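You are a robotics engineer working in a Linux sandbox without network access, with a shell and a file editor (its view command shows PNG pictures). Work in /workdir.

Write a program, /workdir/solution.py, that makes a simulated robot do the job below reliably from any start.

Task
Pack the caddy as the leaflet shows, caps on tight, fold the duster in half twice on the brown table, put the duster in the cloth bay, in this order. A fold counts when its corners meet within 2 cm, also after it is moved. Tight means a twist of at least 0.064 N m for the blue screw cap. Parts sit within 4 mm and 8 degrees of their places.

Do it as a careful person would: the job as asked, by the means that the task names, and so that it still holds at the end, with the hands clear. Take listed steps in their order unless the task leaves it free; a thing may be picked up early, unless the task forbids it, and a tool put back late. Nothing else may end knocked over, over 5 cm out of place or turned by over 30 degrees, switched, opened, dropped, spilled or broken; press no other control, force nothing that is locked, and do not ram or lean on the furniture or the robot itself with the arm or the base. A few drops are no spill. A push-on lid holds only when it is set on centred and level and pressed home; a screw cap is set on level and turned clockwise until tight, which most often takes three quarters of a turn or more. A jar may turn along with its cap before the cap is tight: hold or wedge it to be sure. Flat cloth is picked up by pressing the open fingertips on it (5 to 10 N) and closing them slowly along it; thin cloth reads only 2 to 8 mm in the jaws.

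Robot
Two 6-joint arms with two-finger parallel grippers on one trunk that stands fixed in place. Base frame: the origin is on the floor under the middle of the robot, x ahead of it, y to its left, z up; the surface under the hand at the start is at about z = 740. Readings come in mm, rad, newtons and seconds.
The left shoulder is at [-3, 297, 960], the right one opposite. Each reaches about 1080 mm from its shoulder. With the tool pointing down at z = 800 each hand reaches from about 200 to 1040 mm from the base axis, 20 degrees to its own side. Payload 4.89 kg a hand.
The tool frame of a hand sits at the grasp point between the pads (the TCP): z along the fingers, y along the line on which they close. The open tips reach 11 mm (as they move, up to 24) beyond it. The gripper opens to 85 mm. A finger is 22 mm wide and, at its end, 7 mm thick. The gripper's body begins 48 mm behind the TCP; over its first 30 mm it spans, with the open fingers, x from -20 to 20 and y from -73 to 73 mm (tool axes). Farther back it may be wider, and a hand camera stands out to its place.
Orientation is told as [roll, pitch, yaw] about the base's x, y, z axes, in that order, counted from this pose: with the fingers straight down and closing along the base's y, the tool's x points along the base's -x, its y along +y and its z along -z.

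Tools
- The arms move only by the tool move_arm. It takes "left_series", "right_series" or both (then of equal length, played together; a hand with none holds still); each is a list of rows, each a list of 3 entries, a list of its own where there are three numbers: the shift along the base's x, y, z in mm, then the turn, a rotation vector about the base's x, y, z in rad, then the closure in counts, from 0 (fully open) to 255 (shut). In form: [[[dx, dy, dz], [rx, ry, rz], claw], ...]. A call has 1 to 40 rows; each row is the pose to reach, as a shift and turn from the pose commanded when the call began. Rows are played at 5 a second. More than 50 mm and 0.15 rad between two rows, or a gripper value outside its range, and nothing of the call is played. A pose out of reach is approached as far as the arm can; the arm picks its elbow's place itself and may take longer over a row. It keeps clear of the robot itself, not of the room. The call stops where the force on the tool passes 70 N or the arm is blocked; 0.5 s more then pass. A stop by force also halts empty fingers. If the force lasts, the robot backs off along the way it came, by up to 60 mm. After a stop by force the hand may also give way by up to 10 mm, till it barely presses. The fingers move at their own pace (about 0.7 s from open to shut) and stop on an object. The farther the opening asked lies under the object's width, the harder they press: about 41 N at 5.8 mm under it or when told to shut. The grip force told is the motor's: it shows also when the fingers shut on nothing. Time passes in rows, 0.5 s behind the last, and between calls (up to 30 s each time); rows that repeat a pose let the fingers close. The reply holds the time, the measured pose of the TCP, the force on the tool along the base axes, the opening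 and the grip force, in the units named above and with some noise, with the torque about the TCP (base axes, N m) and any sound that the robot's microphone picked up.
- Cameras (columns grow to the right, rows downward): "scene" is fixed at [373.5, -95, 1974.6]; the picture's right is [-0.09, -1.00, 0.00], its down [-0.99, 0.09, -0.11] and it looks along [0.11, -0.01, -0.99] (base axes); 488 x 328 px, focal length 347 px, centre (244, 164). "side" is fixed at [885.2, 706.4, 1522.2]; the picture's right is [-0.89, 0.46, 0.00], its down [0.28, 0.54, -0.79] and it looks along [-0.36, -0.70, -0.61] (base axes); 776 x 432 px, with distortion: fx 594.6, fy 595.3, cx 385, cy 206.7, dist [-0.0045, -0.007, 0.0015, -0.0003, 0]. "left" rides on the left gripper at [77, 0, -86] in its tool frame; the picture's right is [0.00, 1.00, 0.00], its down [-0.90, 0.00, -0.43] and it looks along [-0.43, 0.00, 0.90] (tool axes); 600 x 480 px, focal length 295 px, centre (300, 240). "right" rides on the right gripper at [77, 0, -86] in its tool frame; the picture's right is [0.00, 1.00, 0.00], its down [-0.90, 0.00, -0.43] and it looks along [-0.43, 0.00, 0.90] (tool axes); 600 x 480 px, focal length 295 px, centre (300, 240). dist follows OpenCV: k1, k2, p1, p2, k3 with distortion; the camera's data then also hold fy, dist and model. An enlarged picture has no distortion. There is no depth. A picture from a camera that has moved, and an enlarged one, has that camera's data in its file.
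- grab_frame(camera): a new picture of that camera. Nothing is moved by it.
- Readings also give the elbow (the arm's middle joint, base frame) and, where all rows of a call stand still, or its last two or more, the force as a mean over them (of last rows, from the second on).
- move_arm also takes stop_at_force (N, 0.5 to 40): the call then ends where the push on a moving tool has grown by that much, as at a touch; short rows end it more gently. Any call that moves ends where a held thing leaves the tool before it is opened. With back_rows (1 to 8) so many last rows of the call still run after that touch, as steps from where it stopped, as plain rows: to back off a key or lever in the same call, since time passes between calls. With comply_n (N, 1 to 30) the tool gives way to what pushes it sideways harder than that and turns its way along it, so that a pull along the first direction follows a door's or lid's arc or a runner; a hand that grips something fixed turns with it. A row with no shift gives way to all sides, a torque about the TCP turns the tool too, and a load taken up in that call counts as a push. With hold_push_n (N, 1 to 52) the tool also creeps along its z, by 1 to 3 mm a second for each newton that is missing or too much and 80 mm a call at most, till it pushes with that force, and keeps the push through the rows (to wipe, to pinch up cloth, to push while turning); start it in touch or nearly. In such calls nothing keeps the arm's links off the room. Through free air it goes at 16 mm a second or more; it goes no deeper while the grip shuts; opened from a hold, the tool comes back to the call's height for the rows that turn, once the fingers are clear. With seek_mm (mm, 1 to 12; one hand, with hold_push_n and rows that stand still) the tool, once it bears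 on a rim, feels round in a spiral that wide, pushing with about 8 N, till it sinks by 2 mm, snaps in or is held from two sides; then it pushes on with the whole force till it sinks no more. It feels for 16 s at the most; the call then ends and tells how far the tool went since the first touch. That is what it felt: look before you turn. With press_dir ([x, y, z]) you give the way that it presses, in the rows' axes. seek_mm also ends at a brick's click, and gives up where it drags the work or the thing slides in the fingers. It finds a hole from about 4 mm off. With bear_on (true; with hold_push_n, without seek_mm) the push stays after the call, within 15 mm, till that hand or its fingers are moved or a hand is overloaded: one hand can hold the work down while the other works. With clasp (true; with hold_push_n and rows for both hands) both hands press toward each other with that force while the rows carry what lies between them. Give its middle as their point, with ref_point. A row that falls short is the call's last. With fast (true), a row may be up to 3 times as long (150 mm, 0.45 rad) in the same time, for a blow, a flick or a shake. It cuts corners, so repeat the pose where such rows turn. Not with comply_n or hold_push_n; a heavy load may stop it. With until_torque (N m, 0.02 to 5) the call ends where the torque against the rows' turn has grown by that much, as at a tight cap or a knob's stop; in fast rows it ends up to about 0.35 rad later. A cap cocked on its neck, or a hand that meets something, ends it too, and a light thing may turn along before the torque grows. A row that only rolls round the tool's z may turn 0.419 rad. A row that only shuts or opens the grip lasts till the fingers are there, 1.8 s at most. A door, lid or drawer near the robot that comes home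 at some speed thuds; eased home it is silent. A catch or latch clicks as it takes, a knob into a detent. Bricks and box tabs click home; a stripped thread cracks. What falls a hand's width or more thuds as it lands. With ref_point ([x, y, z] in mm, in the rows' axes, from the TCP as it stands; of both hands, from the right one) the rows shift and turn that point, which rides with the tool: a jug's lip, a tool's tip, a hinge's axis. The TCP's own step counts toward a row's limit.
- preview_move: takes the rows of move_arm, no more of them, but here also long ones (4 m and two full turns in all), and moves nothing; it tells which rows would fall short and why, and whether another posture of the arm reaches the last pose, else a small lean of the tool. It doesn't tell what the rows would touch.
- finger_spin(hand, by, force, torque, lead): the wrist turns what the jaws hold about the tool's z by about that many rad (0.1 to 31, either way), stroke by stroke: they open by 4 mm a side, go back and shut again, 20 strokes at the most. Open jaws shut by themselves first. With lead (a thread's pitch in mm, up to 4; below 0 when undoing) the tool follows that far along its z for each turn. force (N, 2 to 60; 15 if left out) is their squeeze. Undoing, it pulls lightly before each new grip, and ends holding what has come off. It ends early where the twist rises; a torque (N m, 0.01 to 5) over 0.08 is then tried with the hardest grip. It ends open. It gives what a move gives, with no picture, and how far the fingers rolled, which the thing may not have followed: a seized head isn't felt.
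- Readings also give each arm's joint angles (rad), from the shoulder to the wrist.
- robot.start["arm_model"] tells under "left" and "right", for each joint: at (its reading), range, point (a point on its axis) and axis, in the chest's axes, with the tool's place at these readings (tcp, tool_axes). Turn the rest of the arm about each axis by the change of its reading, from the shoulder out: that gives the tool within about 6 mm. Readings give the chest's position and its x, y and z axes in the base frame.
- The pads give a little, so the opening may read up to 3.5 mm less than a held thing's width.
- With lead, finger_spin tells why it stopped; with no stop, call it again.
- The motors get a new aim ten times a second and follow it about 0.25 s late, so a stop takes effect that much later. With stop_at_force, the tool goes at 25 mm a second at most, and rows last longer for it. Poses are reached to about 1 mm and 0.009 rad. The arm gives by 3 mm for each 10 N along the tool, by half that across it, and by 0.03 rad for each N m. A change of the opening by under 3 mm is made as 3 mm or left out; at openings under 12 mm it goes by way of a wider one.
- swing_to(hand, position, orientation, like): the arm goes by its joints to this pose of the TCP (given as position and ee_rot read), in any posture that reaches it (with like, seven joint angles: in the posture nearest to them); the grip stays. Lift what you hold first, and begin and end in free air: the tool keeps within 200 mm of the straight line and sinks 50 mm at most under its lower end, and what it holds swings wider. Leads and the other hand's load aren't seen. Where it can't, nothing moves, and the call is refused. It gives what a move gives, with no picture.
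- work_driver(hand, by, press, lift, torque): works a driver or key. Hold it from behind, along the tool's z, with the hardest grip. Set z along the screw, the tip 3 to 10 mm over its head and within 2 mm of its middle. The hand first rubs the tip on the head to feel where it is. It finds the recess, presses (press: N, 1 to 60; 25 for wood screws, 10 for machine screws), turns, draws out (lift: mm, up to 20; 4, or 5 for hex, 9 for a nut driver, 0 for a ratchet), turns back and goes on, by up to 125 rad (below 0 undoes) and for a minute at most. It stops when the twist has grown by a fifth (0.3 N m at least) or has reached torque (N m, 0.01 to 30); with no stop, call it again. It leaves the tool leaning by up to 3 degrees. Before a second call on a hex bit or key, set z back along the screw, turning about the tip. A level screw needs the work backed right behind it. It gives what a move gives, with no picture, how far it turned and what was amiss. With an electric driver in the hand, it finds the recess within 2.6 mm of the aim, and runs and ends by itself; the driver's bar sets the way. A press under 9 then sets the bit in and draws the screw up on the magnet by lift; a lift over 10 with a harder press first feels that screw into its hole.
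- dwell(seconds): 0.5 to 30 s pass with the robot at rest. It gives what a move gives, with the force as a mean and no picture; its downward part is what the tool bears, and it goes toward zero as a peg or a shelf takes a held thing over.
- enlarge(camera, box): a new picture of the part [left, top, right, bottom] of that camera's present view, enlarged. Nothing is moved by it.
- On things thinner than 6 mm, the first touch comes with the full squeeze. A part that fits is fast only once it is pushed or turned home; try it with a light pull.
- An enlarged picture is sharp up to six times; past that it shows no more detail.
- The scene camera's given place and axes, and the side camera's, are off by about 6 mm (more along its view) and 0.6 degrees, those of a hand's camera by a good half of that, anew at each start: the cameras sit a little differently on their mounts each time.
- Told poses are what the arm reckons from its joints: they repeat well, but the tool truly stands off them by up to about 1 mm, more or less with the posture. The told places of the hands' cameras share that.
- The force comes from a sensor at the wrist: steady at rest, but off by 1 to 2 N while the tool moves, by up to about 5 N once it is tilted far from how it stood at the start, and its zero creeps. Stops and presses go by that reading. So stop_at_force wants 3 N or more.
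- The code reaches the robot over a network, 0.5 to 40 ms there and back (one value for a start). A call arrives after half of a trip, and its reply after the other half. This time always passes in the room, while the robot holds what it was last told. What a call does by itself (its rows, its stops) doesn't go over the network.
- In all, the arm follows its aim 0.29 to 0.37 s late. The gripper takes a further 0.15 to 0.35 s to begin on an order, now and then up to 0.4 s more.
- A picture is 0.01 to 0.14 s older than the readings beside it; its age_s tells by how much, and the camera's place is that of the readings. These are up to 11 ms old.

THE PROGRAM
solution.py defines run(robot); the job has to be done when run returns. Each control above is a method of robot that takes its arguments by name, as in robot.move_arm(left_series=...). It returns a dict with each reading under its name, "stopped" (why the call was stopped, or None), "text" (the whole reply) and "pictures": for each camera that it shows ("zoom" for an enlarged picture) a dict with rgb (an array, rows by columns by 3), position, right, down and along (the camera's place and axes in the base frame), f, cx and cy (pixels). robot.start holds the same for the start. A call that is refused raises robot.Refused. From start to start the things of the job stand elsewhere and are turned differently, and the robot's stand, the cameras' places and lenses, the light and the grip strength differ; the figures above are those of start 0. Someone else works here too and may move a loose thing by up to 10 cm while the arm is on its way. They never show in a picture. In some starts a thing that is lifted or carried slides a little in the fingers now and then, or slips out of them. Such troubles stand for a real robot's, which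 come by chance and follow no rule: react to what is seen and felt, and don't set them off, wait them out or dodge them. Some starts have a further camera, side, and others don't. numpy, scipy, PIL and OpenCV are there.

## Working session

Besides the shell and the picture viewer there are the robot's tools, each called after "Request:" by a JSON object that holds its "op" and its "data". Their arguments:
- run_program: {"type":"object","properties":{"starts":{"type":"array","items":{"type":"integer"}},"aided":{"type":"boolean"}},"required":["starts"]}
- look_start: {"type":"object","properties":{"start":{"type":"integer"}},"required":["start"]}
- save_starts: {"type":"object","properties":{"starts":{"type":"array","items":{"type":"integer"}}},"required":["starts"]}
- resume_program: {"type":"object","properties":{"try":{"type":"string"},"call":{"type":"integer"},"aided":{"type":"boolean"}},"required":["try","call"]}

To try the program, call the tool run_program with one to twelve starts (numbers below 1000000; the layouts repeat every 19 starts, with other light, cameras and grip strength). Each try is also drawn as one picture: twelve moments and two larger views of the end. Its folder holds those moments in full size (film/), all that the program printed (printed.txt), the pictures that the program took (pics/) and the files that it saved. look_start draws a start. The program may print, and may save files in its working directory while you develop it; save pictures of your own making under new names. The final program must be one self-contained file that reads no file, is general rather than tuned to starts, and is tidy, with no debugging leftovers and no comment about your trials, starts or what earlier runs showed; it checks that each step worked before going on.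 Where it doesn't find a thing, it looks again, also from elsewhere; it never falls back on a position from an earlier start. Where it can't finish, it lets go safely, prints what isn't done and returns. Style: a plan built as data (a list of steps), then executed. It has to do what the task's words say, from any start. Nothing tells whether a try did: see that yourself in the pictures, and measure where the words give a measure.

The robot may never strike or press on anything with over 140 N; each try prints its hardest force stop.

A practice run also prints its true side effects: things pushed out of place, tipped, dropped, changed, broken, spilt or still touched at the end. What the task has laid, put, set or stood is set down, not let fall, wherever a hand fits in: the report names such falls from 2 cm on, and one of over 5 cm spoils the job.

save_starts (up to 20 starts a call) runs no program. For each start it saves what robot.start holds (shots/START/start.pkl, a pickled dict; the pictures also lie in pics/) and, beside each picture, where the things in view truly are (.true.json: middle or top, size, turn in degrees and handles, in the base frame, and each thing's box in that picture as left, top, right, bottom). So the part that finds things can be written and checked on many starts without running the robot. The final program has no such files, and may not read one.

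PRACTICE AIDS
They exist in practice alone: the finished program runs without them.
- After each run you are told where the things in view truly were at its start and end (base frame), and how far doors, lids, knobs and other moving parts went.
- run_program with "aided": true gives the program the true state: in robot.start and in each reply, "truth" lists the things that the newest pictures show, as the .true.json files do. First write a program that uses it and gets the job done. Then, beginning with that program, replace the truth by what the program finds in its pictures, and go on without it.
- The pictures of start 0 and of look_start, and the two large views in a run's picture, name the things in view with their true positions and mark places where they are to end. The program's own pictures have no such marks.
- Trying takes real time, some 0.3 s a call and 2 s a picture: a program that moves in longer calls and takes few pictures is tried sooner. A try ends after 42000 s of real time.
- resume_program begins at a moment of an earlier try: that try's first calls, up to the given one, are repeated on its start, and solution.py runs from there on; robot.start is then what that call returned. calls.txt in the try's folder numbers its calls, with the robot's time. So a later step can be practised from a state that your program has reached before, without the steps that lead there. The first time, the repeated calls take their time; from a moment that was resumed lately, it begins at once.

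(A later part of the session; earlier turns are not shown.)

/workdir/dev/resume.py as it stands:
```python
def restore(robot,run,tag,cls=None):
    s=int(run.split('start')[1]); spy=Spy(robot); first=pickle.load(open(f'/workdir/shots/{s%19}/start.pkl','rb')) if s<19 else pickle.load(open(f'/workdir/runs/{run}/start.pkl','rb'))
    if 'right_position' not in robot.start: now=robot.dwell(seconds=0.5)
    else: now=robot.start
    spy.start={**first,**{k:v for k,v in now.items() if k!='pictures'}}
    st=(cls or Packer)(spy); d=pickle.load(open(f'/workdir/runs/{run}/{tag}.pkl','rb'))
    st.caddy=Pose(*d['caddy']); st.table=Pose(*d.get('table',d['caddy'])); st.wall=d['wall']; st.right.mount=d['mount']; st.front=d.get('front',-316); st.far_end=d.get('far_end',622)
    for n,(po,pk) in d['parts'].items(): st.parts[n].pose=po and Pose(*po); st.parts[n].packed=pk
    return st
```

View /workdir/view/b.png

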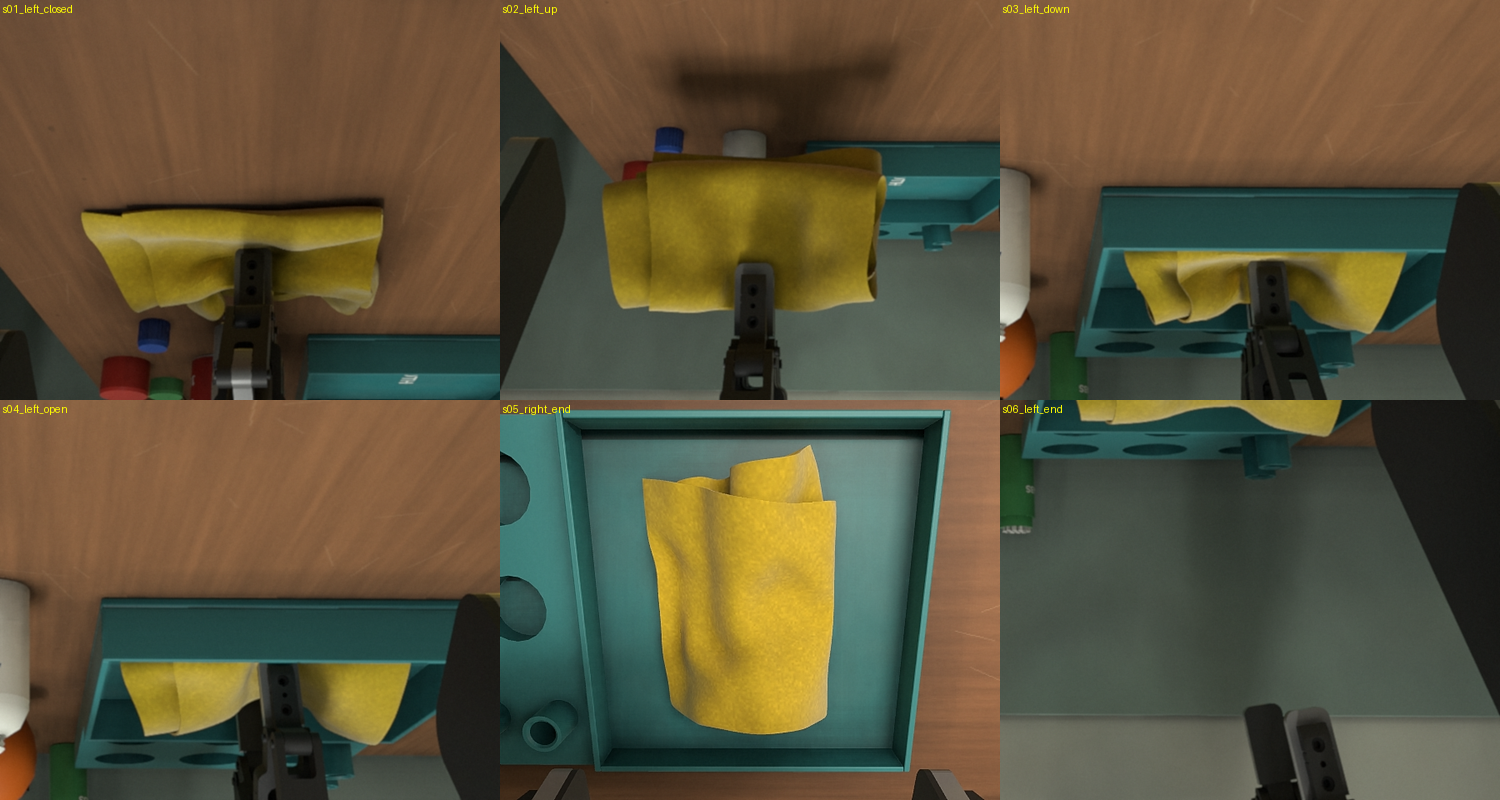

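```bash
cd /workdir && ls && ls src dev tools runs && wc -l src/*.py && cat mk.sh
```

```text
dev
mk.sh
pics
runs
shots
solution.py
src
start0
tools
view
dev:
cl.py
colstat.py
d0.py
d0b.py
d1.py
d2.py
d3.py
d4.py
d5.py
d6.py
d7.py
e1.py
e2.py
e3.py
e4.py
e5.py
e6.py
geo.py
hooks.py
lib.py
m0.npy
mini.py
prof.py
prof2.py
prof3.py
prof4.py
resume.py
t1.py
t2.py
t3.py
t4.py
t5.py
t6.py
t7.py
t8.py
t9.py
tr.py
trd.py
v.py
variant

runs:
002_start0
003_start0
004_start0
005_start0
006_start0
007_start0
007_start10
007_start12
007_start7
008_start0
009_start0
010_start0
011_start0
012_start11
012_start12
012_start2
012_start5
013_start0
014_start1
014_start4
014_start5
014_start7
015_start1
015_start4
015_start5
015_start7
016_start7
017_start1
017_start13
017_start4
017_start5
018_start2
018_start4
019_start2

src:
10_base.py
20_shapes.py
30_vision.py
40_motion.py
50_station.py
60_packing.py
70_duster.py
90_plan.py

tools:
lg.sh
mont.py
truth.py
  120 src/10_base.py
  182 src/20_shapes.py
  243 src/30_vision.py
  171 src/40_motion.py
  306 src/50_station.py
  421 src/60_packing.py
  175 src/70_duster.py
   18 src/90_plan.py
 1636 total
#!/bin/bash
# dev build: mk.sh <entry>
cd /workdir; cat src/[1-9]*.py dev/hooks.py dev/tr.py dev/resume.py dev/$1.py > solution.py; python -c "import ast;ast.parse(open('solution.py').read())" && python -m pyflakes solution.py 2>/dev/null | grep undefined
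```

```bash
cd /workdir && cat src/10_base.py src/20_shapes.py
```

```text
"""Pack the cleaning caddy as its leaflet shows, fold the duster twice and lay it in the cloth bay.

Lengths are in mm, forces in N, angles in rad unless a name says otherwise. The job is the list PLAN
at the end of this file; run() works through it, and every step checks its own result.
"""
import itertools
import math
from dataclasses import dataclass, field

import cv2
import numpy as np
from scipy.optimize import least_squares
from scipy.spatial.transform import Rotation

EX, EY, EZ = np.eye(3)
DOWN = np.diag([-1.0, 1.0, -1.0])  # tool axes with the fingers down, closing along y
TABLE_Z = 740.0                    # nominal height of the table; the survey measures it


class Failed(Exception):
    """A step did not work out."""


# ------------------------------------------------------------------------------------ geometry

def unit(v):
    v = np.asarray(v, float)
    return v / np.maximum(np.linalg.norm(v, axis=-1, keepdims=True), 1e-12)


def norm(v):
    return float(np.linalg.norm(v))


def turn(rotvec):
    return Rotation.from_rotvec(rotvec).as_matrix()


def rotvec(matrix):
    return Rotation.from_matrix(matrix).as_rotvec()


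def swing(a, b):
    """The shortest rotation that takes direction a to direction b."""
    axis = np.cross(a, b)
    return turn(unit(axis) * math.atan2(norm(axis), np.dot(a, b)))


def degrees_between(a, b):
    return math.degrees(math.atan2(norm(np.cross(a, b)), np.dot(a, b)))


def tool_axes(yaw_deg, lean_deg=0.0):
    """Tool pointing down, leaned about its closing line, then turned about the vertical."""
    return turn(EZ * math.radians(yaw_deg)) @ turn(EY * math.radians(lean_deg)) @ DOWN


def frame_along(axis):
    """Axes with z along the given direction and a level y."""
    y = unit(np.cross(EZ, axis)) if abs(axis[2]) < 0.5 else swing(EZ, axis)[:, 1]
    return np.c_[np.cross(y, axis), y, axis]


def heading(angle_deg):
    return np.array([math.cos(math.radians(angle_deg)), math.sin(math.radians(angle_deg)), 0.0])


@dataclass
class Pose:
    p: np.ndarray
    R: np.ndarray = field(default_factory=lambda: np.eye(3))

    def __matmul__(self, other):
        return Pose(self.p + self.R @ other.p, self.R @ other.R)

    @property
    def axis(self):
        return self.R[:, 2]

    def inverse(self):
        return Pose(-self.R.T @ self.p, self.R.T)

    def out(self, points):
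        return np.asarray(points, float) @ self.R.T + self.p

    def into(self, points):
        return (np.asarray(points, float) - self.p) @ self.R

    def shifted(self, by):
        return Pose(self.p + by, self.R)

    def raised(self, by):
        return self.shifted(EZ * by)

    def turned(self, matrix, pivot):
        return Pose(pivot + matrix @ (self.p - pivot), matrix @ self.R)


def box_distance(points, low, high):
    """Signed distance of points from an axis-parallel box."""
    q = np.maximum(np.subtract(low, points), np.subtract(points, high))
    return np.linalg.norm(np.maximum(q, 0), axis=-1) + np.minimum(q.max(axis=-1), 0)


def circle(centre, radius, count):
    """Points and tangents of a level circle."""
    a = np.linspace(0, 2 * math.pi, count, endpoint=False)
    c, s, zero = np.cos(a), np.sin(a), np.zeros(count)
    return np.c_[c, s, zero] * radius + centre, np.c_[-s, c, zero]


def line(a, b, count):
    """Points and tangents of a straight edge, short of its ends."""
    a, b = np.array(a, float), np.array(b, float)
    return a + (np.arange(count)[:, None] + 0.5) / count * (b - a), np.tile(unit(b - a), (count, 1))


def stack(curves):
    return np.vstack([c[0] for c in curves]), np.vstack([c[1] for c in curves])


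# -------------------------------------------------------------------------------------- shapes

class Lathe:
    """A round part. Its outline lists (height, radius, colour of the band that begins there, sharp edge)."""

    def __init__(self, *outline):
        rows = [(0.0, 0.0, outline[0][2], False), *outline, (outline[-1][0], 0.0, None, False)]
        self.z, self.r = (np.array([row[i] for row in rows], float) for i in (0, 1))
        self.colours, self.sharp = [row[2] for row in rows[:-1]], [row[3] for row in rows]
        self.dz, self.dr = np.diff(self.z), np.diff(self.r)
        self.height, self.radius = self.z[-1], self.r.max()
        self.skin = self._skin()
        heights = np.linspace(0, self.height, int(self.height / 8) + 2)
        self.rings = np.vstack([circle(EZ * z, self.radius_at(np.clip(z, 0.1, self.height - 0.1)), 10)[0] for z in heights])

    def _skin(self):
        """Points spread over the coloured surface, with their normals, areas and colours."""
        points, normals, areas, colours = [], [], [], []
        for i, colour in enumerate(self.colours):
            length = math.hypot(self.dz[i], self.dr[i])
            if colour is None or length < 2.5:
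                continue
            rings = max(1, round(length / 11))
            for t in (np.arange(rings) + 0.5) / rings:
                radius = self.r[i] + t * self.dr[i]
                count = max(6, round(radius * 0.7))
                ring, _ = circle(np.zeros(3), 1.0, count)
                points.append(ring * max(radius - 3, radius / 2) + EZ * (self.z[i] + t * self.dz[i]))
                normals.append((ring * self.dz[i] - EZ * self.dr[i]) / length)
                areas += [radius * length / rings / count] * count
                colours += [colour] * count
        return np.vstack(points), np.vstack(normals), np.array(areas), np.array(colours)

    def radius_at(self, z):
        return np.interp(z, self.z + np.arange(len(self.z)) * 1e-6, self.r, left=-1.0, right=-1.0)

    def distance(self, points):
        """Signed distance of points (in the part's frame) from its surface."""
        rho, z = np.hypot(points[..., 0], points[..., 1]), points[..., 2]
        result = np.maximum(rho - self.radius, np.maximum(-z, z - self.height))
        near = result < 60
        rho, z, nearest = rho[near], z[near], np.inf
        for z0, r0, dz, dr in zip(self.z, self.r, self.dz, self.dr):
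            t = np.clip(((z - z0) * dz + (rho - r0) * dr) / (dz * dz + dr * dr), 0, 1)
            nearest = np.minimum(nearest, np.hypot(z - z0 - t * dz, rho - r0 - t * dr))
        result[near] = np.where(rho < self.radius_at(z), -nearest, nearest)
        return result

    def hides(self, points, eye, margin):
        """Which points lie behind the part (grown by margin) as seen from eye."""
        ray = eye - points
        closest = ((EZ * self.height / 2 - points) * unit(ray)).sum(axis=1)
        span = math.hypot(self.height / 2, self.radius) + 2
        start, end = np.maximum(closest - span, 1.0), np.maximum(closest + span, 1.0)
        steps = start[:, None] + (end - start)[:, None] * np.linspace(0, 1, 48) ** 1.3
        probe = points[:, None] + unit(ray)[:, None] * steps[..., None]
        radius = self.radius_at(probe[..., 2])
        return ((radius > 0) & (np.hypot(probe[..., 0], probe[..., 1]) < radius + margin)).any(axis=1)

    def contour(self, eye):
        """Points and tangents of the edges that show from eye."""
        rho, azimuth = max(math.hypot(eye[0], eye[1]), 1e-6), math.atan2(eye[1], eye[0])
        curves = []
        for i in np.flatnonzero(self.dz > 2):
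            cosine = (self.r[i] + self.dr[i] / self.dz[i] * (eye[2] - self.z[i])) / rho
            for sign in (-1, 1) if abs(cosine) < 1 else ():
                a = azimuth + sign * math.acos(cosine)
                ends = [(self.r[j] * math.cos(a), self.r[j] * math.sin(a), self.z[j]) for j in (i, i + 1)]
                curves.append(line(*ends, max(2, int(self.dz[i] / 2))))
        for i in range(1, len(self.z) - 1):
            points, tangents = circle(EZ * self.z[i], self.r[i], int(np.clip(self.r[i] * 3, 20, 64)))
            outward = points[:, :2] @ eye[:2] / self.r[i] - self.r[i]
            below, above = (self.dz[j] * outward - self.dr[j] * (eye[2] - self.z[i]) > 0 for j in (i - 1, i))
            keep = (below | above) if self.sharp[i] else (below ^ above)
            curves.append((points[keep], tangents[keep]))
        points, tangents = stack(curves)
        keep = ~self.hides(points, eye, -0.4)
        return points[keep], tangents[keep]


class Caddy:
    """The caddy in its own frame: origin on the table under its middle, y toward the cloth bay."""
    HALF_X, HALF_Y, DIVIDE_Y = 105.0, 180.0, -26.0
    BAY_Z, DECK_Z, RIM_Z, SOCKET_Z = 6.0, 24.0, 34.0, 52.0
    WALL = 4.0
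    BAY = np.array([0.0, 77.0, BAY_Z])
    #         name: (x, y, radius, height of the mouth, height of the floor)
    SEATS = {
        "far right": (68.0, -140.0, 16.6, DECK_Z, 6.0),
        "middle right": (0.0, -140.0, 25.6, DECK_Z, 6.0),
        "middle left": (0.0, -68.0, 19.6, DECK_Z, 6.0),
        "near right": (-68.0, -140.0, 23.1, DECK_Z, 6.0),
        "near left": (-68.0, -68.0, 19.6, DECK_Z, 6.0),
        "right socket": (70.0, -92.0, 7.5, SOCKET_Z, 6.0),
        "left socket": (70.0, -48.0, 7.5, SOCKET_Z, 6.0),
    }
    SOCKET_RADIUS = 11.5
    BARE_DECK = np.array([-34.0, -46.0, DECK_Z])  # a spot between the pockets
    TOP = np.array([(x, y, 24.0) for x in np.linspace(-97, 97, 11) for y in np.linspace(-172, 172, 17)])

    def contour(self, eye):
        x, y, d = self.HALF_X, self.HALF_Y, self.DIVIDE_Y
        curves = [circle(np.array([sx, sy, mouth]), r, int(2 * r + 12)) for sx, sy, r, mouth, _ in self.SEATS.values()]
        curves.append(line((-x, -y, self.DECK_Z), (x, -y, self.DECK_Z), 36))
        curves += [line((s, -y, self.DECK_Z), (s, d - 12, self.DECK_Z), 24) for s in (-x, x)]
        points, tangents = stack(curves)
        keep = ~self.hides(points + EZ, eye, 0.5) | (points[:, 2] > self.RIM_Z)
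        return points[keep], tangents[keep]

    def hides(self, points, eye, margin):
        ray = unit(eye - points)
        probe = points[:, None] + ray[:, None] * np.arange(1.0, 70.0, 2.0)[:, None]
        return (self.distance(probe) < margin).any(axis=1)

    def floor(self, points):
        """Height of what lies under points: the table, the deck or the floor of the bay."""
        inside = (np.abs(points[..., 0]) < self.HALF_X) & (np.abs(points[..., 1]) < self.HALF_Y)
        return inside * np.where(points[..., 1] < self.DIVIDE_Y, self.DECK_Z, self.BAY_Z)

    def distance(self, points):
        x, y, d, t = self.HALF_X, self.HALF_Y, self.DIVIDE_Y, self.WALL
        boxes = [((-x, -y, 0), (x, d, self.DECK_Z)), ((-x, d, 0), (x, y, self.BAY_Z)),
                 ((-x, d, 0), (x, d + t, self.RIM_Z)), ((-x, y - t, 0), (x, y, self.RIM_Z)),
                 ((-x, d, 0), (t - x, y, self.RIM_Z)), ((x - t, d, 0), (x, y, self.RIM_Z))]
        nearest = np.min([box_distance(points, *box) for box in boxes], axis=0)
        for sx, sy, _, mouth, _ in self.SEATS.values():
            if mouth > self.DECK_Z:
                side = np.hypot(points[..., 0] - sx, points[..., 1] - sy) - self.SOCKET_RADIUS
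                nearest = np.minimum(nearest, np.maximum(side, points[..., 2] - mouth))
        return nearest


CADDY = Caddy()


@dataclass
class Part:
    """A loose part: its shape, how it is gripped, and where it is now (pose of its foot, if known)."""
    shape: Lathe
    grip_at: float        # height on the part at which the pads bear
    toe: float            # the fingers stay this far above its foot
    squeeze: float        # the jaws are told to close this far under its width
    give: float = 2.0     # the opening may read this far under its width
    stands: bool = True   # how it waits on the table: standing or lying
    pose: Pose = None
    packed: bool = False  # it stands in the caddy, or sits on something that does

    @property
    def width(self):
        return 2 * float(self.shape.radius_at(self.grip_at))


def make_parts():
    """The parts in the order in which they are searched for: tall ones first, as they hide others."""
    def brush(handle, bristles, spread):
        return Lathe((0, 5.8, handle, 0), (1.7, 7, handle, 0), (92, 7, "grey", 1), (114, 7, bristles, 1),
                     (140, spread, None, 0))

    can = Lathe((0, 20.5, "red", 0), (2.5, 22.5, "red", 0), (82, 22.5, None, 1), (84, 21.5, "grey", 0),
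                (84, 19.6, "grey", 0), (88, 19.2, "grey", 1), (94, 12.8, "grey", 0), (98, 5, None, 0), (106, 5, "grey", 1))
    blower = Lathe((0, 18.3, "orange", 0), (1, 19, "orange", 0), (20, 19, "orange", 0), (33, 24.8, "orange", 0),
                   (45.5, 27, "orange", 0), (58, 25, "orange", 0), (70, 17, "orange", 0), (78.5, 6.5, None, 0),
                   (78.5, 4.5, None, 1), (112, 1.8, None, 0))
    tube = Lathe((0, 15.3, "green", 0), (0.7, 16, "green", 0), (66, 16, None, 1), (66, 13.8, "green", 0),
                 (74, 13.8, None, 1), (74, 12, None, 0), (77, 12, "grey", 0))
    jar = Lathe((0, 23.7, "amber", 0), (1.3, 25, "amber", 0), (36.5, 25.1, None, 1), (48, 25, "slate", 1))
    bottle = Lathe((0, 18, "pale", 0), (1, 19, "pale", 0), (60, 19, "grey", 1), (64, 18.7, "grey", 0), (71, 14.7, "grey", 0),
                   (75.5, 7.3, "grey", 0), (82, 7.3, "grey", 0), (85, 3, None, 0), (89.5, 3, None, 0))
    return {
        "spray can": Part(can, 64, 30, 8),
        "dust blower": Part(blower, 46, 26, 12, give=13),
        "swab tube": Part(tube, 48, 26, 8),
        "polish jar": Part(jar, 37, 22, 8),
        "dropper bottle": Part(bottle, 46, 26, 8, give=5),
        "red cap": Part(Lathe((0, 22, "red", 0), (28.5, 22, "red", 0), (31, 21, "red", 1)), 18, 4, 8, give=6),
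        "green cap": Part(Lathe((0, 17, "green", 0), (14, 17, "green", 0), (16, 16.2, "green", 1)), 10, 2.5, 8),
        "blue brush": Part(brush("blue", None, 10.5), 68, 52, 8, stands=False),
        "black brush": Part(brush("slate", "slate", 7.7), 68, 52, 8, stands=False),
        "blue cap": Part(Lathe((0, 12.2, "blue", 0), (17.5, 12.3, "blue", 0), (21, 11, "blue", 1)), 12, 3, 8),
    }
```

```bash
cd /workdir && cat src/30_vision.py
```

```text
# -------------------------------------------------------------------------------------- vision

#          name: (hue range in degrees, saturation range, brightness range)
COLOURS = {
    "red": ((-25, 13), (0.36, 1.0), (0.10, 1.0)),
    "orange": ((12, 33), (0.68, 1.0), (0.12, 1.0)),
    "amber": ((26, 68), (0.55, 1.0), (0.08, 1.0)),
    "yellow": ((36, 70), (0.36, 1.0), (0.15, 1.0)),
    "green": ((85, 152), (0.20, 1.0), (0.08, 1.0)),
    "teal": ((162, 200), (0.25, 1.0), (0.08, 1.0)),
    "blue": ((204, 275), (0.20, 1.0), (0.08, 1.0)),
    "brown": ((10, 38), (0.22, 0.66), (0.12, 1.0)),
    "pale": ((-60, 300), (0.0, 0.40), (0.22, 1.0)),
    "grey": ((-60, 300), (0.0, 0.26), (0.30, 1.0)),
    "slate": ((-60, 300), (0.0, 0.34), (0.0, 0.64)),
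}
MOUNT_ARM = 300.0  # a mount's turn is kept as the shift that it makes at this distance


class View:
    """A picture with its camera; mount corrects the camera's told place (shift and turn, own axes)."""

    def __init__(self, picture, mount=np.zeros(6), hand=None, opening=None):
        self.rgb = np.ascontiguousarray(picture["rgb"], np.uint8)
        self.height, self.width = self.rgb.shape[:2]
        axes = np.array([picture["right"], picture["down"], picture["along"]], float).T
        self.told = Pose(np.array(picture["position"], float), Rotation.from_matrix(axes).as_matrix())
        self.focal = np.array([picture["f"], picture.get("fy", picture["f"])], float)
        self.centre = np.array([picture["cx"], picture["cy"]], float)
        self.hand, self.opening = hand, opening
        self.tones = cv2.GaussianBlur(np.sqrt(self.rgb.astype(np.float32) + 10), (0, 0), 1.0)
        self.hsv = cv2.cvtColor(cv2.GaussianBlur(self.rgb.astype(np.float32) / 255, (0, 0), 0.8), cv2.COLOR_RGB2HSV)
        self.masks = {}
        self.remount(mount)

    def remount(self, mount):
        self.camera = self.told @ Pose(mount[:3], turn(mount[3:] / MOUNT_ARM))
        self.eye = self.camera.p

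    def project(self, points):
        local = self.camera.into(points)
        return self.centre + self.focal * local[..., :2] / np.maximum(local[..., 2:], 1.0)

    def on_level(self, pixels, z):
        """Where the rays of pixels meet the level z."""
        flat = (np.asarray(pixels, float) - self.centre) / self.focal
        rays = np.concatenate([flat, np.ones(flat.shape[:-1] + (1,))], axis=-1) @ self.camera.R.T
        return self.eye + rays * (z - self.eye[2]) / np.minimum(rays[..., 2:], -1e-3)

    def mask(self, colour):
        if colour not in self.masks:
            values = ((self.hsv[..., 0] + 60) % 360 - 60, self.hsv[..., 1], self.hsv[..., 2])
            self.masks[colour] = np.all([(v >= a) & (v <= b) for v, (a, b) in zip(values, COLOURS[colour])], axis=0)
        return self.masks[colour]

    def pixels(self):
        return np.stack(np.meshgrid(np.arange(self.width), np.arange(self.height)), axis=-1) + 0.5

    def shows(self, colour, points):
        u, v = np.moveaxis(self.project(points), -1, 0)
        return self.mask(colour)[np.clip(v, 0, self.height - 1).astype(int), np.clip(u, 0, self.width - 1).astype(int)]

    def sees(self, points, others=()):
        """Which points are in the picture and hidden neither by the gripper nor by other things."""
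        pixels = self.project(points)
        seen = ((pixels > 3) & (pixels < (self.width - 3, self.height - 3))).all(axis=-1)
        if self.hand is not None:
            eye, ends = self.hand.into(self.eye), self.hand.into(points)
            for low, high in gripper_boxes(self.opening):
                with np.errstate(divide="ignore", invalid="ignore"):
                    a, b = (low - eye) / (ends - eye), (high - eye) / (ends - eye)
                enter, leave = np.minimum(a, b).max(axis=-1), np.maximum(a, b).min(axis=-1)
                seen &= ~((enter < leave) & (enter < 1) & (leave > 0))
        for shape, pose in others:
            seen &= ~shape.hides(pose.into(points), pose.into(self.eye), 1.0)
        return seen


def finger_reach(opening):
    """How far the fingertips stand beyond the TCP."""
    return math.sqrt(57.15 ** 2 - (opening / 2 - 5.5) ** 2) - 32.8


def gripper_boxes(opening):
    """Boxes in the tool frame that cover what the hand's camera sees of its own gripper."""
    h, t = opening / 2, finger_reach(opening)
    half = [((-12.5, h - 1, t - 42), (12.5, h + 14, t + 1.5)), ((-19, h - 3, -110), (19, h + 32, t - 37)),
            ((-21, 0, -110), (21, 75, -51))]
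    mirrored = [((low[0], -high[1], low[2]), (high[0], -low[1], high[2])) for low, high in half]
    return [(np.array(low, float), np.array(high, float)) for low, high in half + mirrored]


class Edges:
    """The edge strength in a picture across a predicted contour, and how the contour moves with a pose."""
    STEP = 0.5

    def __init__(self, view, points, tangents, twists, pivot, reach_px):
        self.pixels = view.project(points)
        along = unit(view.project(points + 0.1 * tangents) - self.pixels)
        self.normals = np.c_[along[:, 1], -along[:, 0]]
        moved = points + 0.01 * (twists[:, None, :3] + np.cross(twists[:, None, 3:], points - pivot))
        self.gain = ((view.project(moved) - self.pixels) * self.normals).sum(axis=-1).T / 0.01
        offsets = np.arange(-math.ceil(reach_px) - 2, math.ceil(reach_px) + 2.01, self.STEP)
        tones = 0
        for side in (-1.5, 0.0, 1.5):
            at = (self.pixels + side * along - 0.5)[:, None] + offsets[:, None] * self.normals[:, None]
            tones = tones + cv2.remap(view.tones, at.astype(np.float32), None, cv2.INTER_LINEAR,
                                      borderMode=cv2.BORDER_REPLICATE) / 3
        self.strength = np.linalg.norm(tones[:, 2:] - tones[:, :-2], axis=2)
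        self.offsets = offsets[1:-1]

    def votes(self, moves):
        """For each trial move of the pose, how much of the contour then lies on edges."""
        index = np.rint((moves @ self.gain.T - self.offsets[0]) / self.STEP).astype(int)
        wide = cv2.dilate(np.minimum(self.strength, 0.7).astype(np.float32), np.ones((1, 5), np.uint8))
        return wide[np.arange(len(wide)), np.clip(index, 0, len(self.offsets) - 1)].sum(axis=1)

    def nearest(self, reach_px):
        """Offset in pixels of the likeliest edge at each point, and whether there is one."""
        s, rows = self.strength, np.arange(len(self.strength))
        peaks = np.where((s[:, 1:-1] >= s[:, :-2]) & (s[:, 1:-1] >= s[:, 2:]), s[:, 1:-1], 0)
        i = np.argmax(peaks * np.exp(-0.5 * (self.offsets[1:-1] / reach_px * 1.3) ** 2), axis=1) + 1
        a, b, c = s[rows, i - 1], s[rows, i], s[rows, i + 1]
        fraction = np.clip(0.5 * (a - c) / np.minimum(a - 2 * b + c, -1e-6), -1, 1)
        return self.offsets[i] + self.STEP * fraction, peaks[rows, i - 1] > 0.14


def robust_step(gain, offsets, scale_px, prior_weight, prior_offset):
    """Least squares that gives little weight to stray edges."""
    step = np.zeros(gain.shape[1])
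    for scale in (3 * scale_px, 2 * scale_px, scale_px, scale_px, scale_px):
        weight = 1 / (1 + ((offsets - gain @ step) / scale) ** 2) ** 2
        normal = (gain.T * weight) @ gain + np.diag(prior_weight)
        step = np.linalg.solve(normal, (gain.T * weight) @ offsets - prior_weight * prior_offset)
    return step


def slide(direction, span, doubt=None):
    """A freedom of a fit: shift along a direction, searched over +-span."""
    return np.r_[direction, 0, 0, 0], span, doubt or max(span, 3.0)


def tip(axis, span_deg, doubt_deg=None):
    """A freedom of a fit: turn about an axis through the pivot, searched over +-span_deg."""
    return np.r_[0, 0, 0, np.radians(axis)], span_deg, doubt_deg or max(span_deg, 2.0)


def visible_contour(view, shape, pose, others):
    points, tangents = shape.contour(pose.into(view.eye))
    points, tangents = pose.out(points), tangents @ pose.R.T
    seen = view.sees(points, others)
    return points[seen], tangents[seen]


def fit(views, shape, pose, freedoms, others=(), pivot=None):
    """Fit a shape's contour to pictures. Gives the pose and the share of the contour that lies on edges."""
    twists, spans, doubts = (np.array(column, float) for column in zip(*freedoms))
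    pivot_local = np.zeros(3) if pivot is None else pose.into(pivot)
    total, quality = np.zeros(len(twists)), 0.0
    for reach_px in (None, None, 4.0, 2.5, 2.0):
        centre, edges = pose.out(pivot_local), []
        for view in views:
            points, tangents = visible_contour(view, shape, pose, others)
            if len(points) >= 8:
                px_per_mm = view.focal[0] / max(view.camera.into(centre)[2], 30.0)
                reach = reach_px or min(4 + 1.2 * norm(spans) * px_per_mm, 160)
                edges.append(Edges(view, points, tangents, twists, centre, reach))
        if not edges:
            return pose, 0.0
        gain = np.vstack([e.gain for e in edges])
        if reach_px is None:
            halves = np.minimum(spans * np.abs(gain).mean(axis=0) / 1.2, 24 if (spans > 0).sum() < 3 else 9)
            ticks = [np.linspace(-s, s, 2 * math.ceil(h) + 1) if h > 0 else [0.0] for s, h in zip(spans, halves)]
            moves = np.array(list(itertools.product(*ticks)))
            nearness = 1 - 0.03 * ((moves / np.maximum(spans, 1e-6)) ** 2).sum(axis=1)
            step = moves[np.argmax(sum(e.votes(moves) for e in edges) * nearness)]
            spans = spans * 0.3
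        else:
            offsets, found = (np.concatenate(column) for column in zip(*(e.nearest(reach_px) for e in edges)))
            step = robust_step(gain[found], offsets[found], reach_px / 2, 4 / doubts ** 2, total)
            quality = float(np.mean(found & (np.abs(offsets - gain @ step) < 1.5)))
            total += step
        twist = step @ twists
        pose = pose.turned(turn(twist[3:]), centre).shifted(twist[:3])
    return pose, quality


def colour_match(views, shape, feet, R, others=None):
    """How well a part with its foot at each of these places agrees with the colours, and how much of it shows.

    Without others, the test is the quick one: fewer points, and only the part's middle has to be in sight.
    """
    points, normals, areas, colours = (column[::3] if others is None else column for column in shape.skin)
    points, normals = feet[:, None] + points @ R.T, normals @ R.T
    hit, seen, spill, rim = np.zeros((4, *points.shape[:2]))
    whole = np.zeros(len(feet))
    for view in views:
        cosine = (unit(view.eye - points) * normals).sum(axis=-1)
        if others is None:
            in_sight = view.sees(points.mean(axis=1))[:, None]
        else:
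            in_sight = view.sees(points.reshape(-1, 3), others).reshape(cosine.shape)
        facing, grazing = np.maximum(cosine, 0) * areas, (np.abs(cosine) < 0.4) * in_sight
        seen += facing * in_sight
        rim += grazing
        whole = np.maximum(whole, facing.sum(axis=1))
        for colour in set(colours):
            band = colours == colour
            hit[:, band] += (facing * in_sight)[:, band] * view.shows(colour, points[:, band])
            spill[:, band] += grazing[:, band] * view.shows(colour, points[:, band] + 9 * normals[band])
    # Each colour has to show for itself, however small its band, and has to end at the part's outline.
    bands = [(hit[:, colours == c].sum(axis=1), seen[:, colours == c].sum(axis=1) + 1e-6) for c in set(colours)]
    score = np.exp(sum(np.log(0.04 + 0.96 * h / s) * np.sqrt(s) for h, s in bands) / sum(np.sqrt(s) for _, s in bands))
    return score * (1 - 0.7 * (spill.sum(axis=1) / (rim.sum(axis=1) + 1)) ** 2), seen.sum(axis=1) / whole


def edge_matches(view, shape, pose):
    """Points of a fitted shape (own frame), the pixels of their edges, and the edges' normals."""
    points, tangents = visible_contour(view, shape, pose, ())
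    edges = Edges(view, points, tangents, np.zeros((1, 6)), pose.p, 3)
    offsets, found = edges.nearest(2.5)
    pixels = edges.pixels + offsets[:, None] * edges.normals
    return pose.into(points)[found], pixels[found], edges.normals[found]


def calibrate(matches, caddy, deck_z=None):
    """Solve for the camera's mount and the caddy's pose from the caddy's edges as matched in several views."""
    def caddy_at(x):
        return Pose(caddy.p + x[6:9], turn(EZ * x[9] / MOUNT_ARM) @ caddy.R)

    def residuals(x):
        pose, result = caddy_at(x), [0.3 * x[:6]]
        for view, points, pixels, normals in matches:
            view.remount(x[:6])
            result.append(((view.project(pose.out(points)) - pixels) * normals).sum(axis=1))
        if deck_z is not None:
            result.append(np.full(200, 3 * (pose.p[2] + CADDY.DECK_Z - deck_z)))
        return np.concatenate(result)

    x = least_squares(residuals, np.zeros(10)).x
    solution = least_squares(residuals, x, loss="soft_l1", f_scale=0.5)
    return solution.x[:6], caddy_at(solution.x), float(np.median(np.abs(solution.fun)))
```

```bash
cd /workdir && cat src/40_motion.py
```

```text
# -------------------------------------------------------------------------------------- motion

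UPPER_ARM, FOREARM, WRIST_SIDE, WRIST_LINK, TOOL_LENGTH = 425.0, 392.0, 134.0, 100.0, 242.0
ROLL_LIMIT = 2.85
FINEST_SCALE = 4.0  # pixels to the mm in an enlarged picture
CAMERA_ON_HAND = Pose(np.array([77.0, 0.0, -86.0]), np.array([[0, -0.903, -0.43], [1, 0, 0], [0, -0.43, 0.903]]))


def finger_points(opening):
    """Points on the corners and outer faces of the two fingers, in the tool frame."""
    h, t = opening / 2, finger_reach(opening)
    half = [(x, h + thickness, t - back) for x in (-11, 0, 11)
            for back, thickness in ((0, 0), (0, 7), (6, 12), (15, 13.5), (25, 13.5), (36, 13.5))]
    return np.array(half + [(x, -y, z) for x, y, z in half], float)


def gripper_balls(opening):
    """Balls (x, y, z, radius) that cover the hand behind its fingers, in the tool frame."""
    h, t = opening / 2, finger_reach(opening)
    knuckle, driver = np.array([h + 17, t - 48]), np.array([52 + 0.13 * opening, -78])
    links = [(*(knuckle + s * (driver - knuckle)), 9.5) for s in (0, 0.33, 0.66, 1)]
    links += [(h + 7, t - 46, 9.0), (h / 2 + 10, t / 2 - 58, 9.0)]
    balls = [(x, side * y, z, r) for y, z, r in links for x in (-10, 10) for side in (-1, 1)]
    balls += [(x, y, -60, 12) for x in (-9, 9) for y in (-14, 0, 14)] + [(0, y, -90, 30) for y in (-12, 12)]
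    balls += [(0, 0, z, 40) for z in range(-125, -280, -30)]
    balls += [(80, 0, -99, 18), (55, 0, -110, 9), (-42, 0, -92, 18), (-42, 0, -106, 18)]
    return np.array(balls, float)


def smooth(t):
    return t * t * (3 - 2 * t)


class Hand:
    """One arm with its gripper and camera."""

    def __init__(self, robot, name):
        self.robot, self.name = robot, name
        self.inward = 1.0 if name == "right" else -1.0
        self.base = np.add(robot.start["arm_model"][name]["point"][0], robot.start["chest position"])
        self.mount = np.zeros(6)
        self.read(robot.start)
        self.claw = self.counts(self.opening)

    def read(self, reply):
        def get(key):
            return reply[f"{self.name}_{key}"]
        self.pose = Pose(np.array(get("position"), float), Rotation.from_euler("xyz", get("ee_rot")).as_matrix() @ DOWN)
        self.force, self.torque = np.array(get("force"), float), np.array(get("wrist_torque"), float)
        self.opening, self.reply = float(get("opening")), reply
        return reply

    @staticmethod
    def counts(opening):
        return int(np.clip(round(np.interp(opening, (0, 4.3, 25.2, 85.2), (255, 240, 180, 0))), 0, 255))

    def posture(self, p, R):
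        """For tool poses: balls that cover the arm, the wrist's roll, and whether the pose is in easy reach."""
        z = R[..., :, 2]
        wrist = p - TOOL_LENGTH * z
        d = wrist - self.base
        across = np.maximum(np.hypot(d[..., 0], d[..., 1]), WRIST_SIDE + 1)
        pan = np.arctan2(d[..., 1], d[..., 0]) - self.inward * np.arcsin(WRIST_SIDE / across)
        ahead = np.stack([np.cos(pan), np.sin(pan), 0 * pan], axis=-1)
        left = np.cross(EZ, ahead)
        link = unit(np.cross(z, left))
        corner = wrist - WRIST_LINK * link
        forearm_end = corner - (WRIST_SIDE - 7) * self.inward * left
        r, h = ((forearm_end - self.base) * ahead).sum(axis=-1), forearm_end[..., 2] - self.base[2]
        span = np.maximum(np.hypot(r, h), 1.0)
        bend = np.arccos(np.clip((UPPER_ARM ** 2 + span ** 2 - FOREARM ** 2) / (2 * UPPER_ARM * span), -1, 1))
        rise = (np.arctan2(h, r) + bend)[..., None]
        elbow = self.base + UPPER_ARM * (np.cos(rise) * ahead + np.sin(rise) * EZ)
        outer = forearm_end - 22 * self.inward * left
        centres = [a + s * (b - a) for a, b in ((wrist, corner), (corner, outer), (forearm_end, elbow))
                   for s in (0.25, 0.5, 0.75, 1.0)]
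        x = R[..., :, 0]
        roll = np.arctan2((np.cross(x, link) * z).sum(axis=-1), -(x * link).sum(axis=-1))
        easy = (span < UPPER_ARM + FOREARM - 12) & (span > 138) & (r > 90) & (np.abs((z * left).sum(axis=-1)) < 0.9)
        return np.stack(centres, axis=-2), roll, easy & (np.abs(roll) < ROLL_LIMIT)

    def path(self, start, goal, step=35.0, turn_step=0.11):
        """Poses from start to goal: a straight line, turning the way round that the wrist allows."""
        q = Rotation.from_matrix(goal.R @ start.R.T).as_quat()
        spin = (2 * math.atan2(q[2], q[3]) + math.pi) % (2 * math.pi) - math.pi
        lean = rotvec(turn(-spin * EZ) @ goal.R @ start.R.T)
        for total in (spin, spin - math.copysign(2 * math.pi, spin)):
            count = max(norm(goal.p - start.p) / step, math.hypot(total, norm(lean)) / turn_step)
            count = max(1, math.ceil(1.5 * count))
            poses = [Pose(start.p + s * (goal.p - start.p), turn(s * total * EZ) @ turn(s * lean) @ start.R)
                     for s in smooth(np.arange(1, count + 1) / count)]
            roll = self.posture(np.array([start.p] + [x.p for x in poses]), np.array([start.R] + [x.R for x in poses]))[1]
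            if np.abs(np.diff(roll)).max() < math.pi:
                break
        return poses

    def rows(self, poses):
        return [[(x.p - self.pose.p).tolist(), rotvec(x.R @ self.pose.R.T).tolist(), self.claw] for x in poses]

    def play(self, rows, **options):
        return self.read(self.robot.move_arm(**{self.name + "_series": rows}, **options))

    def follow(self, poses, **options):
        """Pass through the poses, in as few calls as possible. Gives the reason of a stop, or None."""
        while poses:
            count = 0
            while count < min(len(poses), 40) and norm(rotvec(poses[count].R @ self.pose.R.T)) < 2.9:
                count += 1
            first = self.path(self.pose, poses[0], 45.0, 0.14)[:-1] if self.far_from(poses[0]) else []
            batch = (first + poses[:count])[:40]
            poses = poses[max(len(batch) - len(first), 0):]
            stopped = self.play(self.rows(batch), **options)["stopped"]
            if stopped:
                return stopped
        return None

    def far_from(self, pose):
        return norm(pose.p - self.pose.p) > 48 or norm(rotvec(pose.R @ self.pose.R.T)) > 0.145

    def go(self, *goals, opening=None, rest=0, step=35.0, **options):
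        """Move through the goals and stay there for some rows. Gives the reason of a stop, or None."""
        if opening is not None:
            self.claw = self.counts(opening)
        poses = []
        for start, goal in zip((self.pose,) + goals, goals):
            poses += self.path(start, goal, step)
        stopped = self.follow(poses + [goals[-1]] * rest, **options)
        if not stopped and (norm(goals[-1].p - self.pose.p) > 12 or self.far_from(goals[-1])):
            return "the pose was out of reach"
        return stopped

    def creep(self, shift, step, force):
        """Move straight by shift at an even pace until a touch. Tells whether there was one."""
        count = max(1, math.ceil(norm(shift) / step))
        return bool(self.follow([self.pose.shifted(shift * i / count) for i in range(1, count + 1)], stop_at_force=force))

    def stay(self, rows, **options):
        return self.play([[[0, 0, 0], [0, 0, 0], self.claw]] * rows, **options)

    def push(self, force, rows=5, **options):
        """Press straight down with a force. Gives the reply."""
        return self.stay(rows, hold_push_n=force, press_dir=[0, 0, -1], **options)

    def ease(self):
        """Take off a push, so that the tool stays where it is when the jaws open."""
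        if self.force[2] > 3:
            self.push(1, 4)

    def set_opening(self, opening, rows=4):
        self.claw = self.counts(opening)
        self.stay(rows)

    def look(self):
        picture = self.robot.grab_frame(camera=self.name)["pictures"][self.name]
        return View(picture, self.mount, self.pose, self.opening)

    def look_at(self, points, margin):
        """An enlarged picture of these points with a margin (mm) round them."""
        local = (self.pose @ CAMERA_ON_HAND).into(points)
        lens = self.robot.start["pictures"][self.name]
        height, width = lens["rgb"].shape[:2]
        depth = np.maximum(local[:, 2:], 20.0)
        pixels = (lens["cx"], lens["cy"]) + lens["f"] * local[:, :2] / depth
        low, high = (pixels - lens["f"] * margin / depth).min(axis=0), (pixels + lens["f"] * margin / depth).max(axis=0)
        least = max(1 / 6, lens["f"] / depth.mean() / FINEST_SCALE)
        half = np.array([width, height]) / 2 * min(max(((high - low) / (width, height)).max(), least), 1)
        middle = np.clip((low + high) / 2, half, (width, height) - half)
        box = [int(round(v)) for v in (*(middle - half), *(middle + half))]
        return View(self.robot.enlarge(camera=self.name, box=box)["pictures"]["zoom"], self.mount, self.pose, self.opening)
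```

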